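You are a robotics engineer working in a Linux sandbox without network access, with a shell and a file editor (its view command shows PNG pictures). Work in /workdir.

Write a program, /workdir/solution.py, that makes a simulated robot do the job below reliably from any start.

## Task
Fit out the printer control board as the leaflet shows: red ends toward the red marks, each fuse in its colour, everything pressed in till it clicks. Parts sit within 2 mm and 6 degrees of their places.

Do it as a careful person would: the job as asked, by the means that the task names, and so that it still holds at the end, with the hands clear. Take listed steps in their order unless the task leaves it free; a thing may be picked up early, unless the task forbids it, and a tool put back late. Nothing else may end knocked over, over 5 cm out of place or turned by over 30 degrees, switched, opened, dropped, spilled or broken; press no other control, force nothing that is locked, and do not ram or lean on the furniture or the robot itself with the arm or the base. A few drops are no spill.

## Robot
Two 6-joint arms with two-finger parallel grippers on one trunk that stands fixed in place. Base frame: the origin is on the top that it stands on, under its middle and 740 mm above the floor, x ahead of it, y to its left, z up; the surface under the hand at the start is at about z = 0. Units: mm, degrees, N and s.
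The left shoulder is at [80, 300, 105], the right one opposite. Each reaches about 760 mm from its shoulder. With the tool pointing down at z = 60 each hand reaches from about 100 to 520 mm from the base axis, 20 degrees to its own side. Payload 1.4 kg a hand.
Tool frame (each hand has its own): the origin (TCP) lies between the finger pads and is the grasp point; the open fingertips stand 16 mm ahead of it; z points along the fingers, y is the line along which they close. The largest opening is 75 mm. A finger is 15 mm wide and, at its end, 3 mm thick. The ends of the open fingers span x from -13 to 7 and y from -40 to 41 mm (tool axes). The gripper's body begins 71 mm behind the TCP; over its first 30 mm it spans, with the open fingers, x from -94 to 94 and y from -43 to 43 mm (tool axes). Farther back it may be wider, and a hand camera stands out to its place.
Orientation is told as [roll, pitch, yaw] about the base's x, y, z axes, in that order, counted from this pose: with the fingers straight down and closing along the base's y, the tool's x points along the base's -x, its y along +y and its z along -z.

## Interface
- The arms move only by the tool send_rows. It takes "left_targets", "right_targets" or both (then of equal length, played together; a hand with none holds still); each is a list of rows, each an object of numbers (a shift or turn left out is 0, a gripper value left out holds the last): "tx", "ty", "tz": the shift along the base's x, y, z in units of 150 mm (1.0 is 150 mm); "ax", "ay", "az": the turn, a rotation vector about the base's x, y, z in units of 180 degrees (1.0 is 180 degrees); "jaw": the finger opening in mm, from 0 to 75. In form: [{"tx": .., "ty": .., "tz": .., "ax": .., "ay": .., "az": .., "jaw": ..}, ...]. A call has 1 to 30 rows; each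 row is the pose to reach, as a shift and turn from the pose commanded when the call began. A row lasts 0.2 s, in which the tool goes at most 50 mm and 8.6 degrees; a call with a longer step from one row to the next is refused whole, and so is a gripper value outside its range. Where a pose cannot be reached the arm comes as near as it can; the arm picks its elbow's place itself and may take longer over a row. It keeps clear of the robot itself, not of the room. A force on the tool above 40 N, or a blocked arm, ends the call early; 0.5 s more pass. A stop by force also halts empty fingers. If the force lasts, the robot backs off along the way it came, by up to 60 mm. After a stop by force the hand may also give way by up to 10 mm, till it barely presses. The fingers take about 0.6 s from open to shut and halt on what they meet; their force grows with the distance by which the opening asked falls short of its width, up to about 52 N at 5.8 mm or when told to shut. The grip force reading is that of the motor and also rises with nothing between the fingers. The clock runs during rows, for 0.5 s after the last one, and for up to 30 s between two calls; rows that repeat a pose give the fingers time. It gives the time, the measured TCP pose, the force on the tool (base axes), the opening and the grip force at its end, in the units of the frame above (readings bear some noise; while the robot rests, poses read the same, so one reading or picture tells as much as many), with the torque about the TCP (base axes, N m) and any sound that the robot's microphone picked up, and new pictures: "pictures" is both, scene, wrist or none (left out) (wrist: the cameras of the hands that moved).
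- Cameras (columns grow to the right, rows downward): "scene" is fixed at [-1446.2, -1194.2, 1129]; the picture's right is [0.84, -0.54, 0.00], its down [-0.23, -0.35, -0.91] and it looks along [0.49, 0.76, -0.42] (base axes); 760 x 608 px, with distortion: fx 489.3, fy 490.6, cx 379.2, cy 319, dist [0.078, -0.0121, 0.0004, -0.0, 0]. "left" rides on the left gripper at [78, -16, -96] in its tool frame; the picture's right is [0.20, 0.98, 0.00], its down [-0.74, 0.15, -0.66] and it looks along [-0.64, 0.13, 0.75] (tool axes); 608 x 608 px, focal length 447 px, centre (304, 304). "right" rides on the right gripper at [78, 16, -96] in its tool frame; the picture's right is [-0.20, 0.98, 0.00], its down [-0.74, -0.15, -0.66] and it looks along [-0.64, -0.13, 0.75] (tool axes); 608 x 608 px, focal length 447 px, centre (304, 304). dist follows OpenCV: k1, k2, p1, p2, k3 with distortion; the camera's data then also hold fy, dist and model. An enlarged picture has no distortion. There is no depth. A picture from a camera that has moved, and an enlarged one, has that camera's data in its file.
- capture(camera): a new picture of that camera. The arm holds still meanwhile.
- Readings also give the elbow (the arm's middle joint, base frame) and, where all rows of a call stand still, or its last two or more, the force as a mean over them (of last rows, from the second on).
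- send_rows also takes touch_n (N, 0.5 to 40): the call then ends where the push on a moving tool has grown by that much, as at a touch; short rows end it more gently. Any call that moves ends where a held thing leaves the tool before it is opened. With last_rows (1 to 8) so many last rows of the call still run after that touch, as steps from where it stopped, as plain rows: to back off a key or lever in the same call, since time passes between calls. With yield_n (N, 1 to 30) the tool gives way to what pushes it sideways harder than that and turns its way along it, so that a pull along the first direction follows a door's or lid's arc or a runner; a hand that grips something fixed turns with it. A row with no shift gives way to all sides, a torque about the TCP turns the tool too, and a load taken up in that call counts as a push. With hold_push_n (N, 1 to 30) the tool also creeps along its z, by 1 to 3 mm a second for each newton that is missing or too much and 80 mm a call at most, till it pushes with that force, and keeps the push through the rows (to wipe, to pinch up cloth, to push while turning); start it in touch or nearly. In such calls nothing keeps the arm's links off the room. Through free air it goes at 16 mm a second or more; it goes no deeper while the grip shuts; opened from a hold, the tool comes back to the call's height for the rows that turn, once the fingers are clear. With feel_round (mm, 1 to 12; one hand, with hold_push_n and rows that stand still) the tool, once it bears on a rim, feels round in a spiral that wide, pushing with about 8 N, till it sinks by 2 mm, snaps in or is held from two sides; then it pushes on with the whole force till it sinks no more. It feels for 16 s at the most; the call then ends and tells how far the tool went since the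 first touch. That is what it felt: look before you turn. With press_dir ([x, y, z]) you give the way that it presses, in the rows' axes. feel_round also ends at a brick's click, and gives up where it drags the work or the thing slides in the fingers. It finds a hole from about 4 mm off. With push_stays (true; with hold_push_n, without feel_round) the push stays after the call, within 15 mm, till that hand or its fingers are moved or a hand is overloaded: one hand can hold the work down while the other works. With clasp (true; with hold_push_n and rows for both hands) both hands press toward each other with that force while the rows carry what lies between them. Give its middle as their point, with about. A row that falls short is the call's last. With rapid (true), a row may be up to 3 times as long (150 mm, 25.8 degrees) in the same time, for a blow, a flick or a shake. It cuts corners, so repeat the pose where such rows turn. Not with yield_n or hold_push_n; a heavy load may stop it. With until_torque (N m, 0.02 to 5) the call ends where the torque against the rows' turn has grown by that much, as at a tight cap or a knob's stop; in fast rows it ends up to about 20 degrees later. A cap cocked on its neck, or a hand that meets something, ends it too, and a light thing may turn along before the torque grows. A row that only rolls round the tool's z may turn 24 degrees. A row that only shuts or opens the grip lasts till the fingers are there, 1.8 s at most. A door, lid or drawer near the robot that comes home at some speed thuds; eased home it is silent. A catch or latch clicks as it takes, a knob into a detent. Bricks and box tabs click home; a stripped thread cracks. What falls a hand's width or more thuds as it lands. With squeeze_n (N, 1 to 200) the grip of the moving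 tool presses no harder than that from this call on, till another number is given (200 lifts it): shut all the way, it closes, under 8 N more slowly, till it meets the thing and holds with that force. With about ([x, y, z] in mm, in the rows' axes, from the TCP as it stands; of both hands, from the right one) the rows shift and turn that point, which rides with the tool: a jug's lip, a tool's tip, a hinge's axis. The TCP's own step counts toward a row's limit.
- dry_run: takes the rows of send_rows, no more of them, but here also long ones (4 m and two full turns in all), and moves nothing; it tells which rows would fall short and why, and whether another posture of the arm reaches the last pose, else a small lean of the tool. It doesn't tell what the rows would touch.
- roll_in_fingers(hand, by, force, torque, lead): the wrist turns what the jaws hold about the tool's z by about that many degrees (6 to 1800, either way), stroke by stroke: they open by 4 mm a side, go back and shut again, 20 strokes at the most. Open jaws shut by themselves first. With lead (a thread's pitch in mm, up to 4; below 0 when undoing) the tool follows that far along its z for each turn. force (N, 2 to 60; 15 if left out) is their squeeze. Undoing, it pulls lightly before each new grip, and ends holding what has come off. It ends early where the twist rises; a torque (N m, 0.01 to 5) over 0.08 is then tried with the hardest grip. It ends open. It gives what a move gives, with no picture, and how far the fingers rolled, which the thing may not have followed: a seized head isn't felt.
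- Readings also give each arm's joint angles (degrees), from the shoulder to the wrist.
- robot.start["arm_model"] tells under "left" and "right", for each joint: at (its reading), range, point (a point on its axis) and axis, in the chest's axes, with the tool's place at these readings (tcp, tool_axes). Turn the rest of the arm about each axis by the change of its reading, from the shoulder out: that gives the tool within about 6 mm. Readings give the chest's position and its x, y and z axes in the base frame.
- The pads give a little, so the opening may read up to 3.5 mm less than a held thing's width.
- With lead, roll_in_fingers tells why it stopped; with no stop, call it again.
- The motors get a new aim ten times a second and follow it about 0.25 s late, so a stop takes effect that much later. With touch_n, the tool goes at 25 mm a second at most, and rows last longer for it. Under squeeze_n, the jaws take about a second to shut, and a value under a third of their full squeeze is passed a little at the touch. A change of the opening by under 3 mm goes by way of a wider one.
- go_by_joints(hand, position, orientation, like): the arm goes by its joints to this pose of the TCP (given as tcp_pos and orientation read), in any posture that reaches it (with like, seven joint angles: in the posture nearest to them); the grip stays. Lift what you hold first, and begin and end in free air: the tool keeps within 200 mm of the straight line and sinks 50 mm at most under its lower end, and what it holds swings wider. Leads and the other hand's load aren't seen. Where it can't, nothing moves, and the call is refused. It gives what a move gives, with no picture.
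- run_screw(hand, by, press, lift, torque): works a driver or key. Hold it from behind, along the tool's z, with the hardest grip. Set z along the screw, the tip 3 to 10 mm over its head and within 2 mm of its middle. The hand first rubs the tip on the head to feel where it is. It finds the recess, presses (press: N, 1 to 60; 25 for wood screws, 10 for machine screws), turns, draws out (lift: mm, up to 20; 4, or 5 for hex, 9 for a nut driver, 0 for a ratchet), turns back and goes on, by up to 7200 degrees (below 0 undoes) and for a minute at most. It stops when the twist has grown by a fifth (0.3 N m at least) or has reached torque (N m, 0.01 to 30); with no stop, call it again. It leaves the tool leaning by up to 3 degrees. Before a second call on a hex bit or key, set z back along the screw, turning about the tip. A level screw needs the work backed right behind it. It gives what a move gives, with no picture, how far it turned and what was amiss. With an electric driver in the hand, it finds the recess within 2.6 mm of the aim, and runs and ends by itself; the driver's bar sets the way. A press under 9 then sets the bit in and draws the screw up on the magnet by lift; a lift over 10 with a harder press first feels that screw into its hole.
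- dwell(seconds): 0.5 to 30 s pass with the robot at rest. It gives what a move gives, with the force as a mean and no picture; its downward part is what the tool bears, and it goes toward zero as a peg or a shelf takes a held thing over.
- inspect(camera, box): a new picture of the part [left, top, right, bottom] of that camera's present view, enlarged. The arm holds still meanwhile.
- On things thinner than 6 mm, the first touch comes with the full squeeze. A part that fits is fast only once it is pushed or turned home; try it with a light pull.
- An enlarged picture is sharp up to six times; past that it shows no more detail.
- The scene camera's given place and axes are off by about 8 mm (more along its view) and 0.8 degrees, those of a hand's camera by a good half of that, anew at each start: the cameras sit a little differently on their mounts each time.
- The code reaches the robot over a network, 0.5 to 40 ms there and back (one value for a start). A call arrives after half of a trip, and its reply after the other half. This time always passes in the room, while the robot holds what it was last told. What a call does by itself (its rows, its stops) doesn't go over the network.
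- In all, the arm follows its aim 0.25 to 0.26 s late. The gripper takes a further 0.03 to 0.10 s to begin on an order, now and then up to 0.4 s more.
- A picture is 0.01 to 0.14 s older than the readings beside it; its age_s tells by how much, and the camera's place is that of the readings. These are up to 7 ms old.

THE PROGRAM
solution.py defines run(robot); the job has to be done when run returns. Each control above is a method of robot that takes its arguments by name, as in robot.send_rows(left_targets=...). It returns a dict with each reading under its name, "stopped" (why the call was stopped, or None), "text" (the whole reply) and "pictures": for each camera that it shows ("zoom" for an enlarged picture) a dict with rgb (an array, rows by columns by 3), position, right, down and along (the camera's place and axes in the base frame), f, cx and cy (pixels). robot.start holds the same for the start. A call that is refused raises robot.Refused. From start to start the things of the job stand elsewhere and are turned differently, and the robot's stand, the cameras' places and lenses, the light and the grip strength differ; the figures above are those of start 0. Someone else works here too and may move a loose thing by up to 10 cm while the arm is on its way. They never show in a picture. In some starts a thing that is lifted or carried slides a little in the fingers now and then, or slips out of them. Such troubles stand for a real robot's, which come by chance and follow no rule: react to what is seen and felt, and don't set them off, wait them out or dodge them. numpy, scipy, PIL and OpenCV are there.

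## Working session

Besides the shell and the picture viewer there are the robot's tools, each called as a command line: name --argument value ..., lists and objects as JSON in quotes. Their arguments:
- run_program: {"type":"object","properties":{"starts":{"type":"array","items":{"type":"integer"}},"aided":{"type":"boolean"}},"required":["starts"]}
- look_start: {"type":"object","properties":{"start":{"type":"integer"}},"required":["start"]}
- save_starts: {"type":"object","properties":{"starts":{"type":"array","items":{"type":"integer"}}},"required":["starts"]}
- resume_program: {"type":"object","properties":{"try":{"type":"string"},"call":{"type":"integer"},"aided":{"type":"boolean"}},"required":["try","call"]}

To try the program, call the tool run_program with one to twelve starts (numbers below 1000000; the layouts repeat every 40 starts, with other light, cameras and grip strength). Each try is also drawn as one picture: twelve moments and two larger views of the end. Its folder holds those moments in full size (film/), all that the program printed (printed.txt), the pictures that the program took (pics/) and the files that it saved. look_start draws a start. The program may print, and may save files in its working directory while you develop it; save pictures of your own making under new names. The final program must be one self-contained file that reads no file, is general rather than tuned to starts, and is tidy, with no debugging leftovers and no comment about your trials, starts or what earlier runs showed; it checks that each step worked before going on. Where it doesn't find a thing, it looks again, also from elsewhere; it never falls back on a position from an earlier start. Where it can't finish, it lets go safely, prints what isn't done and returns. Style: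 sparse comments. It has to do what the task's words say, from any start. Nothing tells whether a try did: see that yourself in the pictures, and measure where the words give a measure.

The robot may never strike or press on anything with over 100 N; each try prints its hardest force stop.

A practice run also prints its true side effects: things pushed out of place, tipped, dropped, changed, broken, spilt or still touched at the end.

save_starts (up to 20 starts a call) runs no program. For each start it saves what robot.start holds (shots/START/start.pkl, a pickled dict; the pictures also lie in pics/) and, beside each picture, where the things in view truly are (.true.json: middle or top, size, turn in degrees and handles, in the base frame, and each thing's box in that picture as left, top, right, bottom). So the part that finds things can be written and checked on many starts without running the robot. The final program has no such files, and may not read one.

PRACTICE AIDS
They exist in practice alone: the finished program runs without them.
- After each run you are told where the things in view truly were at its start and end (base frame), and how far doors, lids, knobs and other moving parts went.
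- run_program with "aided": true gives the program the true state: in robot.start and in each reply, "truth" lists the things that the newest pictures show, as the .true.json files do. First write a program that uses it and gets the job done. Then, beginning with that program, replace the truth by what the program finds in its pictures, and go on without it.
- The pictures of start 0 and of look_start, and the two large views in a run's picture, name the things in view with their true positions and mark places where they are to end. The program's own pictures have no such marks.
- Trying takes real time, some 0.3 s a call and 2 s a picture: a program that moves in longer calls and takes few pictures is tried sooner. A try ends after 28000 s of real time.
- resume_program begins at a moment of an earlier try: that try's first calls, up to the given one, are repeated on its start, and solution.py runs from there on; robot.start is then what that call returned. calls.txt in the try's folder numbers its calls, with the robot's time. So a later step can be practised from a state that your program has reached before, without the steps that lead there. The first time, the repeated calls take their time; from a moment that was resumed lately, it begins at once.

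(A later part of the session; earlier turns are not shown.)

```bash
cd /workdir && wc -l src/*.py && cat src/j_job.py
```

```text
   80 src/a_geom.py
  235 src/b_fit.py
   53 src/c_parts.py
   94 src/d_kin.py
  197 src/e_arm.py
  218 src/f_find.py
  172 src/g_grip.py
  109 src/h_world.py
  266 src/i_plan.py
  582 src/j_job.py
 2006 total


# ---------------------------------------------------------------- the job

SURVEY = np.array([[-15, -15, 105, 85, 45, 70], [-15, 0, 90, 85, 45, 70], [15, 15, 60, 85, 62, 110],
                   [30, -45, 105, 85, 75, 110], [-45, -30, 120, 55, 45, 110], [-60, 0, 90, 70, 45, 110],
                   [-60, -30, 90, 85, 75, 110], [-75, -30, 120, 85, 75, 110], [0, -45, 120, 85, 135, -110],
                   [0, 0, 90, 85, 135, -110]], float)
Held = namedtuple("Held", "kind grip T")


class Setback(Exception):
    """A step that didn't work out."""


def insist(worked, trouble):
    if not worked:
        raise Setback(trouble)


def hover(arm, T):
    """The joint readings for a pose well above and behind a working pose."""
    way = Z - T[:3, 2]
    for height in np.linspace(max(45, 105 - T[2, 3]), 20, 5):
        q, margin = arm.solve(eased(arm, shifted(T, way * height / max(way[2], 1))))
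        if margin > 1:
            break
    return q.clip(LOW + 1, HIGH - 1)


def squared(T, grip):
    """A part's pose in the tool frame, squared up and centred as shut fingers leave it."""
    middle = apply(T @ grip, 12 * Z)
    return shifted(turned(T, turn_onto(T[:3, :3] @ grip[:3, 1], Y), middle), -middle[1] * Y)


def close_up(arm, kind, T, slack):
    return arm.look() if kind.large else arm.zoom(apply(T, kind.shape.centre), kind.shape.radius + slack)


class Job:
    def __init__(self, robot):
        self.arms = [Arm(robot, "left"), Arm(robot, "right")]
        self.kinds, self.world = make_kinds(), World()
        self.lost, self.tried, self.steps = [], [], []

    def other(self, arm):
        return self.arms[arm is self.arms[0]]

    # ------------------------------------------------------------ getting about

    def travel(self, arm, q, opening=None, alone=True):
        other = self.other(arm)
        if alone:
            self.park(other)
        stops = find_way(arm, q, self.world.solids() + body(other), max(arm.opening, opening or 0))
        insist(arm.swing(stops, jaw=opening), "the arm was stopped on its way")

    def park(self, arm):
        if np.abs(arm.angles - PARK).max() > 5:
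            self.travel(arm, PARK, alone=False)

    def face(self, point, distance, earlier):
        """Turn a camera on a point, from another side than the earlier ones. Gives its arm."""
        solids, options = self.world.solids(), []
        for scale in (1, 1.3, 0.75, 1.7):
            for arm in self.arms:
                q, ways = viewpoints(arm, point, scale * distance, solids)
                cost = np.abs(q - arm.angles).max(1) / 120 + 4 * np.abs(ways[:, 2] + 0.87) + 3 * bool(arm.held)
                cost += (np.abs(self.other(arm).angles - PARK).max() > 5) + 0.1 * np.maximum(q[:, 1] - 40, 0)
                cost += sum(4 * ramp(ways @ way, 0.6, 1) for way in earlier)
                options += [(c, arm, *rest) for c, *rest in zip(cost, q, ways)]
            if options:
                _, arm, q, way = min(options, key=lambda option: option[0])
                self.travel(arm, q, None if arm.held else 75)
                earlier.append(way)
                return arm
        return None

    def picture(self, arm):
        """A wide picture, without what the hand holds."""
        pic = arm.look()
        if arm.held:
            pic.hide(arm.held.kind.shape, arm.T @ arm.held.T)
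        return pic

    # ------------------------------------------------------------ finding things

    def survey(self):
        pics = []
        for arm in self.arms:
            for q in SURVEY:
                insist(arm.swing([q], jaw=75), "the arm was stopped while looking round")
                pics.append(arm.look())
            insist(arm.swing([PARK]), "the arm was stopped while looking round")
        return pics

    def get_bearings(self):
        world = self.world
        for arm in self.arms:
            arm.swing([PARK])
        pics = self.survey()
        for arm in self.arms:
            own = [pic for pic in pics if pic.arm is arm]
            arm.balance = white_balance(own)
            arm.seat, _ = find_mount(own, arm.seat, arm.opening)
            arm.adjust(np.zeros(9))
        board = spot_board(pics, 4)
        insist(board is not None, "the board isn't to be seen")
        world.board, world.leaflet, world.trays = level(board), spot_leaflet(pics), spot_trays(pics)
        log("rough board", world.board[:2, 3], heading(world.board), "leaflet", world.leaflet[:2, 3])  #dbg
        first = world.board
        for _ in range(3):
            world.board, misses = calibrate(self.arms, self.board_views(), world.board)
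            log("calibrated", world.board[:2, 3], heading(world.board), misses, *(a.errors for a in self.arms))  #dbg
            if misses.max() < 4:
                break
            self.find_board()
        self.take_stock(pics if gap(first, world.board)[0] < 30 else None)

    def board_views(self):
        """Sights of the board from widely different postures of both arms."""
        world, views = self.world, []
        for arm in self.arms:
            visited, board = [], None
            for _ in range(6):
                centre = apply(world.board, PCB * Z)
                q = np.vstack([viewpoints(arm, centre, far, world.solids(), 38)[0] for far in (230, 300)])
                if not len(q):
                    break
                apart = np.linalg.norm((q[:, None] - (visited or [q.mean(0)])) * [2, 1, 1, 1, 1, 0.5], axis=2)
                visited.append(q[apart.min(1).argmax()])
                self.travel(arm, visited[-1], 75)
                pic = arm.look()
                board = spot_board([pic], 4)
                if board is not None:
                    T, spread, found = refined(BOARD, pic, board, (1.5, 1.2, 1), 20, 10)
                    log("view", arm.name, visited[-1], T[:3, 3], heading(T), found)  #dbg
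                    views.append((pic, pic.back @ T, spread))
                    if gap(level(T), world.board)[0] > 35:
                        world.board = level(T)
                pic.trim()
        insist(len(views) > 3, "the board isn't to be seen")
        return views

    def find_board(self):
        """Look for the board where it was, and then round about."""
        world, earlier = self.world, []
        start = aim = apply(world.board, PCB * Z)
        for turn in range(0, 720, 90):
            arm = self.face(aim, 300, earlier)
            if arm:
                pic = self.picture(arm)
                sight = self.board_in([pic])
                if sight.found > 0.72:
                    world.board = level(sight.T)
                    return
                board = spot_board([pic], shape=world.shape)
                log("find board", aim, None if board is None else board[:3, 3])  #dbg
                if board is not None:
                    world.board, aimed, aim = level(board), aim, apply(level(board), PCB * Z)
                    if np.linalg.norm(aim - aimed) < 10:
                        return
                    continue
            aim = start + rot(turn * Z) @ (90 * X)
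        raise Setback("the board isn't to be seen")

    def take_stock(self, pics=None):
        """Find all loose parts afresh."""
        if pics is None:
            for arm in self.arms:
                self.park(arm)
            pics = self.survey()
        world = self.world
        world.leaflet, world.trays, world.things = spot_leaflet(pics), spot_trays(pics), []
        world.note(pics)
        log("leaflet", world.leaflet[:2, 3], heading(world.leaflet), "trays", [T[:2, 3] for T in world.trays])  #dbg
        self.identify_all()

    def search(self, point):
        """Look round a point for things that aren't known."""
        earlier, pics = [], []
        for _ in range(2):
            arm = self.face(point, 320, earlier)
            pics += [self.picture(arm)] if arm else []
        self.world.note(pics)
        self.identify_all()

    def identify_all(self):
        world = self.world
        log("candidates", [(t.point[:2].round(), t.colours) for t in world.things if not t.kind])  #dbg
        while unknown := [thing for thing in world.things if not thing.kind]:
            thing = max(unknown, key=lambda t: (TEAL in t.colours, t.point[1]))
            self.identify(thing)
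            log("identified", thing.point, thing.kind and (thing.kind.name, thing.sight.T[2, :3], heading(thing.sight.T), thing.sight.found))  #dbg
            twins = [t for t in world.things if t.kind is thing.kind and np.linalg.norm(t.point - thing.point) < 12]
            if not thing.kind or len(twins) > 1:
                world.things.remove(thing)

    def identify(self, thing):
        """Tell a thing's kind and pose from close by, from up to three sides."""
        world = self.world
        kinds = [kind for kind in self.kinds if kind.colour in thing.colours and world.free_seats(kind)]
        large, earlier, best = TEAL in thing.colours, [], None
        for _ in range(3 * bool(kinds)):
            arm = self.face(thing.point, 320 if large else 190, earlier)
            if not arm:
                break
            pic = arm.look() if large else arm.zoom(thing.point, 38)
            point = nearest_patch(pic, thing.point, thing.colours, world.known())
            if point is None:
                break
            if abs(rim(world.trays, point)[0]) < 50 and not large:
                wider = arm.zoom(point, 85)
                world.trays = [tray_in(wider, T) for T in world.trays]
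            result = recognise(kinds, pic, point, world.floor(point), 45 if large else 9)
            log("recognise", point, result and (result[0].name, result[1].found))  #dbg
            if result and (best is None or result[1].found > best[1].found):
                best, thing.trays = result, world.trays
                thing.seen(*best)
            if best and best[1].found > 0.75:
                break

    def watch(self, arm, thing, slack):
        """Bring the sight of a loose part up to date."""
        kind, pic = thing.kind, close_up(arm, thing.kind, thing.sight.T, slack)
        sight, share = follow(pic, kind, thing.sight, slack)
        there = sight.found > (0.45 if share > 0.25 else 0.6)
        if there and sight.found < 0.72 and not kind.large:
            rival = recognise([kind], pic, apply(sight.T, kind.shape.centre), self.world.floor(thing.point), slack)
            there = not (rival and rival[1].found > sight.found + 0.15 and gap(rival[1].T, sight.T)[1] > 15
                         and abs(rival[1].T[2, 2] - sight.T[2, 2]) > 0.2)
        if not there:
            self.world.things.remove(thing)
            self.lost.append((thing.point, kind))
        insist(there, f"the {kind.name} is no longer as it was")
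        thing.seen(kind, sight)

    # ------------------------------------------------------------ holding

    def grasp(self, arm, kind, g, T):
        """Shut the fingers on a part."""
        arm.jaws(0)
        log("grasp", kind.name, arm.opening, kind.widths[g], offset(T @ kind.grips[g], arm.T, 16 * Z))  #dbg
        widest = np.ptp(kind.shape.corners @ kind.grips[g, :3, 1])
        if not max(0.7, kind.widths[g] - 4.5) < arm.opening < widest + 1:
            arm.jaws(max(arm.opening, kind.widths[g]) + 6)
            return False
        arm.held, self.steps = Held(kind, g, squared(inv(arm.T) @ T, kind.grips[g])), []
        return True

    def check_hold(self, arm, pic=None):
        """Measure how the part sits in the fingers. Tells whether that is much as it was."""
        kind, g, T = arm.held
        insist(arm.opening > 0.7, f"the {kind.name} has slipped out")
        pic = pic or close_up(arm, kind, arm.T @ T, 8)
        prior, axes = arm.T @ squared(T, kind.grips[g]), arm.T[:3, :3]
        askew = max(0.3, abs(arm.opening + 0.9 - kind.widths[g]) / 2)

        def measured(start, slide):
            spread = doubt(prior, (slide, askew, slide), (0.9 + askew, 3 * slide, 0.7 + askew), axes)
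            return Sight(*fit(kind.shape, start, [pic], kind.reaches, prior, spread))

        sight = max(measured(prior, 2), measured(arm.T @ T, 2), key=lambda s: s.found)
        if sight.found < 0.62:
            patch = Patch(pic, kind.shape, apply(prior, kind.shape.centre), 10)
            tilted = [turned(prior, rot(lean * axes[:, 1]), apply(arm.T, 12 * Z)) for lean in range(-60, 61, 10)]
            starts = [start for _, _, start in sorted(map(patch.slide, tilted), key=lambda t: -t[0])[:4]]
            rival = max((measured(start, 6) for start in starts), key=lambda s: s.found)
            sight = rival if rival.found > sight.found + 0.15 and rival.found > 0.6 else sight
        log("hold", kind.name, arm.opening, offset(inv(T), inv(sight.T) @ arm.T, 16 * Z), sight.found, show=(pic, kind.shape, sight.T))  #dbg
        if sight.found > 0.4:
            arm.held = Held(kind, g, inv(arm.T) @ sight.T)
        far, turn = gap(T, arm.held.T)
        return far < 3.5 and turn < 10

    def release(self, arm, spare):
        held, arm.held = arm.held, None
        arm.jaws(max(held.kind.widths[held.grip], arm.opening + 1) + spare)

    def withdraw(self, arm):
        arm.line(raised(arm.T, 14))
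        arm.line(arm.tool(hover(arm, raised(arm.T, -14))))

    # ------------------------------------------------------------ the steps

    def pick(self, kind):
        """Take up the part of a kind that is easiest to get seated."""
        world, options = self.world, []
        for thing in [t for t in world.things if t.kind is kind]:
            failures = [cost for point, cost in self.tried if np.linalg.norm(point - thing.point) < 12]
            options.append((thing, picking(self.arms, kind, thing.sight.T, world.solids(thing)) + sum(failures), failures))
        thing, start, failures = min(options, key=lambda option: option[1].min())
        best = np.isfinite(start.min()) and Routes(world, self.arms, kind, world.solids(thing)).best(start)
        if (not best or len(failures) % 3 == 2) and not kind.large:
            self.tried.append((thing.point, 0))
            return self.dislodge(thing)
        insist(best, f"no way to take the {kind.name}")
        arm, g = self.arms[best[0]], best[1]
        self.tried.append((thing.point, 3 * np.outer([a is arm for a in self.arms], kind.alike(g))))
        log("PICK", kind.name, thing.point, arm.name, g, kind.widths[g], start[best], (thing.sight.T @ kind.grips[g])[:3, 2])  #dbg

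        def goal(height):
            return raised(thing.sight.T @ kind.grips[g], height)

        planned = goal(0)
        self.travel(arm, hover(arm, planned), kind.gapes[g])
        self.watch(arm, thing, 10)
        if gap(planned, goal(0))[1] > 6:
            return self.tried.pop()
        insist(arm.solve(goal(14))[1] > 0 and arm.line(goal(17), touch_n=18), "the hand met something on its way down")
        self.watch(arm, thing, 4)
        arm.settle(goal(14), 1.0)
        beyond = 5 * kind.shallow[g]
        insist(arm.lower(goal(-beyond), 3.5 + beyond), "the fingers didn't get round the part")
        self.watch(arm, thing, 3)
        log("down", offset(goal(0), arm.T, 16 * Z)[:3], arm.stopped)  #dbg
        insist(arm.T[2, 3] - goal(0)[2, 3] < 5.5, "the fingers didn't get round the part")
        if not kind.shallow[g]:
            arm.settle(goal(0), 1.5, 0 * Z)
        insist(self.grasp(arm, kind, g, thing.sight.T), f"the fingers missed the {kind.name}")
        world.things.remove(thing)
        self.tried.pop()
        outside, way = rim(thing.trays, thing.point)
        if 0 < outside < 18:  # it may reach under the lip
            arm.line(shifted(arm.T, 8 * way + Z))
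        self.withdraw(arm)

    def dislodge(self, thing):
        """Drag a part out of a tight spot."""
        kind, solids = thing.kind, self.world.solids(thing)
        plan = dragging(self.arms, thing, solids)
        insist(plan, f"no way to take the {kind.name}")
        arm, T, opening, shift = plan
        log("DRAG", kind.name, thing.point, arm.name, T[:3, 2], opening, shift)  #dbg
        first = thing.point

        def goal(height):
            return shifted(T, thing.point - first + height * Z)

        self.travel(arm, hover(arm, T), opening)
        self.watch(arm, thing, 10)
        insist(arm.line(goal(17), touch_n=18), "the hand met something on its way down")
        self.watch(arm, thing, 4)
        arm.settle(goal(14), 1.0)
        arm.line(goal(0 if opening else -6), step=4, touch_n=8)
        log("down", offset(goal(0), arm.T, 16 * Z)[:3], arm.stopped)  #dbg
        insist(arm.T[2, 3] - goal(0)[2, 3] < 4, f"the fingers didn't get down to the {kind.name}")
        if opening:
            arm.jaws(0)
            arm.line(shifted(arm.T, shift + 2 * Z), step=5)
            arm.line(shifted(goal(0), shift), step=3, touch_n=8)
            arm.jaws(opening)
        else:
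            arm.line(shifted(arm.T, shift), step=3, hold_push_n=5, press_dir=[0, 0, -1])
        log("dragged", (arm.T - goal(0))[:3, 3], arm.opening, arm.force)  #dbg
        self.withdraw(arm)
        self.world.things.remove(thing)
        self.world.things.append(Thing(thing.point + shift, [kind.colour]))
        self.identify_all()

    def carry_on(self, arm):
        """Take the next step with the part in the hand."""
        self.check_hold(arm)
        routes = Routes(self.world, self.arms, arm.held.kind, self.world.solids(), arm.held, self.steps)
        start = np.full(routes.value.shape, np.inf)
        start[self.arms.index(arm), -1] = 0
        best = routes.best(start)
        if not best:
            self.let_go(arm)
        insist(best, "there was no way on with the part in the hand")
        step, target = routes.steps[best]
        self.steps.append(step)
        log("STEP", step, arm.name, routes.value[best], target if step == "pass" else target[:3, 3])  #dbg
        {"seat": self.seat, "put": self.put, "pass": self.hand_over}[step](arm, target)

    def put(self, arm, T):
        """Set the part down for another grip."""
        kind = arm.held.kind
        self.travel(arm, hover(arm, T @ inv(arm.held.T)))
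        self.check_hold(arm)
        goal = T @ inv(arm.held.T)
        insist(arm.solve(goal)[1] > 0 and arm.line(raised(goal, 6), touch_n=18), "the place isn't free")
        arm.line(raised(goal, -9), step=3, touch_n=8)
        log("put", arm.T[2, 3] - goal[2, 3], arm.stopped)  #dbg
        insist(arm.opening > 0.7, f"the {kind.name} has slipped out")
        T = arm.T @ arm.held.T
        self.release(arm, 8)
        thing = Thing(None, [kind.colour])
        thing.seen(kind, Sight(T, doubt(T, 2, 5), 1.0))
        self.world.things.append(thing)
        self.withdraw(arm)

    def let_go(self, arm):
        T = lodging(self.world, arm, self.world.solids())
        insist(T is not None, "there is no room to put a part down")
        self.put(arm, T)

    def hand_over(self, giver, g):
        kind, taker = giver.held.kind, self.other(giver)
        grip = kind.grips[g]
        T = meeting(self.world, giver, inv(giver.held.T), taker, grip, self.world.solids())
        insist(T is not None, f"no place to pass the {kind.name}")
        self.travel(giver, giver.solve(T @ inv(giver.held.T))[0])
        self.travel(taker, taker.solve(T @ grip @ pose(p=-50 * Z))[0], kind.widths[g] + 9, alone=False)
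        taken = self.check_hold(giver) and self.take(taker, kind, g, giver.T @ giver.held.T)
        if taken:
            self.release(giver, 6)
        leaver = giver if taken else taker
        leaver.line(leaver.T @ pose(p=-50 * Z), step=10)
        self.park(leaver)
        insist(taken, f"the other hand didn't get the {kind.name}")

    def take(self, arm, kind, g, T):
        """Close in on a part that the other hand holds out, and grip it."""
        sight, grip = Sight(T, doubt(T, 3.5, 1.5), 1.0), kind.grips[g]
        for slack, back, tolerance in ((11, 20, 2.0), (4, 14, 0.8)):
            sight, _ = follow(close_up(arm, kind, sight.T, slack), kind, sight, slack)
            if not (sight.found > 0.4 and arm.settle(sight.T @ grip @ pose(p=-back * Z), tolerance, arm.T[:3, 2])):
                return False
        return (arm.line(sight.T @ grip, step=5, touch_n=10) and arm.settle(sight.T @ grip, 1.2, 0 * Z)
                and self.grasp(arm, kind, g, sight.T))

    def board_in(self, pics, sight=None, slack=3.0):
        """The board in pictures, near an earlier sight of it or else near where it is taken to be."""
        sight = sight or Sight(self.world.board, np.zeros((6, 6)), 1.0)
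        reaches = (6, 4, 3, 2, 1.5, 1) if slack > 2 else (2, 1.5, 1, 0.7)
        spread = sight.spread + doubt(sight.T, slack, slack / 3)
        new = Sight(*fit(self.world.shape, sight.T, pics, reaches, sight.T, spread))
        log("board", offset(sight.T, new.T, BOARD.centre), new.found, show=(pics[-1], self.world.shape, new.T))  #dbg
        return new

    def seat(self, arm, seat):
        """Press the part into its seat till it clicks."""
        kind, world = arm.held.kind, self.world
        board, shift = Sight(world.board, np.zeros((6, 6)), 1.0), np.zeros(3)

        def goal(height):
            return shifted(board.T @ seat @ inv(arm.held.T), shift + height * Z)

        def take_aim(slack):
            nonlocal board
            pics = [arm.look()] + ([] if kind.large else [close_up(arm, kind, arm.T @ arm.held.T, 14)])
            self.check_hold(arm, pics[-1])
            for pic in pics:
                pic.hide(kind.shape, arm.T @ arm.held.T)
            sight = self.board_in(pics, board, slack)
            insist(sight.found > 0.45 or kind.large, "the board is no longer where it was")
            board = sight if sight.found > 0.45 else board
            insist(arm.solve(goal(0))[1] > 0, "the seat is out of reach with this grip")

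        aside = -60 * np.sign(arm.mount[1, 3]) * Y * kind.large  # so that the camera sees past the part
        self.travel(arm, hover(arm, goal(0) @ pose(p=aside)))
        if not self.check_hold(arm):
            return
        board = self.board_in([self.picture(arm)])
        insist(board.found > 0.55, "the board is no longer where it was")
        world.board = level(board.T)
        if kind.large:
            self.travel(arm, hover(arm, goal(0)))
        insist(arm.line(goal(kind.depth + 6), touch_n=18), "the hand met something on its way down")
        arm.clicked = False
        for slack in (1.0, 2.5, 2.5):
            take_aim(slack)
            insist(arm.settle(goal(kind.depth + 2), 0.6), "the hand was stopped over the seat")
            log("aim", offset(goal(kind.depth + 2), arm.T, 16 * Z))  #dbg
            arm.line(goal(-7), step=4, touch_n=10)
            log("pushed", "click" * arm.clicked, (arm.T - goal(0))[:3, 3], arm.force)  #dbg
            deeper = goal(kind.depth)[2, 3] - arm.T[2, 3]
            if not arm.clicked:
                arm.press(20, feel_round=5)
                log("felt", "click" * arm.clicked, (arm.T - goal(0))[:3, 3], arm.force)  #dbg
            if arm.clicked:
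                break
            # It stands on the rim, so the height tells how far its distance from the camera was misjudged.
            ray = arm.T[:3, :3] @ (arm.held.T - arm.mount)[:3, 3]
            shift = np.clip(deeper, -4, 4) * ray / max(-ray[2], 80) * (not shift.any())
            arm.line(raised(arm.T, max(goal(kind.depth + 5)[2, 3] - arm.T[2, 3], 5)))
        insist(arm.clicked, f"the {kind.name} doesn't go in")
        arm.press(12)
        log("home", (arm.T - goal(0))[:3, 3], arm.force)  #dbg
        arm.press(1)
        self.release(arm, (kind.gapes - kind.widths)[arm.held.grip] - 3)
        log("let go", arm.opening, arm.force)  #dbg
        world.set_seated(world.seated + [(kind, seat)])
        self.withdraw(arm)
        self.confirm(arm, board, kind, seat)

    def confirm(self, arm, board, kind, seat):
        """See that a part is in its seat, if need be from elsewhere."""
        world, earlier = self.world, []
        for _ in range(3 * arm.clicked):
            pic = close_up(arm, kind, board.T @ seat, 30)
            T = self.board_in([pic], board, 2.5).T @ seat
            sight = refined(kind.shape, pic, T, kind.reaches[2:], 1.0, 2)
            log("confirm", offset(T, sight.T, kind.shape.centre), sight.found, show=(pic, kind.shape, sight.T))  #dbg
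            if sight.found > 0.45 and gap(sight.T, T)[0] < 3 and gap(sight.T, T)[1] < 6:
                return
            self.find_board()
            arm = self.face(apply(world.board @ seat, kind.shape.centre), 300 if kind.large else 190, earlier) or arm
            board = self.board_in([self.picture(arm)])
        world.set_seated(world.seated[:-1])
        self.lost.append((apply(board.T @ seat, kind.shape.centre), kind))
        raise Setback(f"the {kind.name} hasn't stayed in its seat")

    def get_clear(self):
        """Note what has slipped out of the fingers, and lift the hands."""
        for arm in self.arms:
            if arm.held:
                arm.jaws(0)
            if arm.held and arm.opening < 0.7:
                self.lost.append((apply(arm.T @ arm.held.T, arm.held.kind.shape.centre) * [1, 1, 0], arm.held.kind))
                arm.held = None
            if arm.T[2, 3] < 100:
                self.withdraw(arm)

    def recover(self):
        """Find again, after a setback, what may have moved."""
        self.get_clear()
        self.find_board()
        while self.lost:
            point, kind = self.lost.pop()
            point = np.r_[point[:2], self.world.floor(point) + 10]
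            self.world.things.append(Thing(point, [kind.colour]))
            self.search(point)

    def fit_out(self, kind):
        """Seat all parts of a kind. Tells whether that worked."""
        patience, shaken, self.tried = 12 + 3 * len(kind.seats), False, []
        patience = 6 + len(kind.seats)  #dbg
        for _ in range(10 + 10 * len(kind.seats)):
            if not self.world.free_seats(kind) or patience < 0:
                break
            try:
                if shaken:
                    self.recover()
                shaken = False
                holders = [arm for arm in self.arms if arm.held]
                if holders:
                    self.carry_on(holders[0])
                elif any(thing.kind is kind for thing in self.world.things):
                    self.pick(kind)
                else:
                    patience -= 3
                    self.take_stock()
            except Setback as trouble:
                log("SETBACK", trouble, [a.stopped for a in self.arms])  #dbg
                patience, shaken = patience - 1, True
        return not self.world.free_seats(kind)

    def finish(self):
        """Put down what is held, and take the hands away."""
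        for _ in range(4):
            try:
                self.get_clear()
                for arm in self.arms:
                    if arm.held:
                        self.let_go(arm)
                for arm in self.arms:
                    self.park(arm)
                return
            except Setback as trouble:
                print(trouble)


def run(robot):
    robot = Recorder(robot)  #dbg
    job = Job(robot)
    JOB.append(job)  #dbg
    try:
        job.get_bearings()
        for kind in job.kinds:
            if not (job.fit_out(kind) or go_on(job)):  #dbg
                break  #dbg
            continue  #dbg
            if not job.fit_out(kind):
                break
    except Setback as trouble:
        print(trouble)
    job.finish()
    left = [kind.name for kind in job.kinds for _ in job.world.free_seats(kind)]
    print("Not fitted: " + ", ".join(left) if left else "All parts are fitted.")
```

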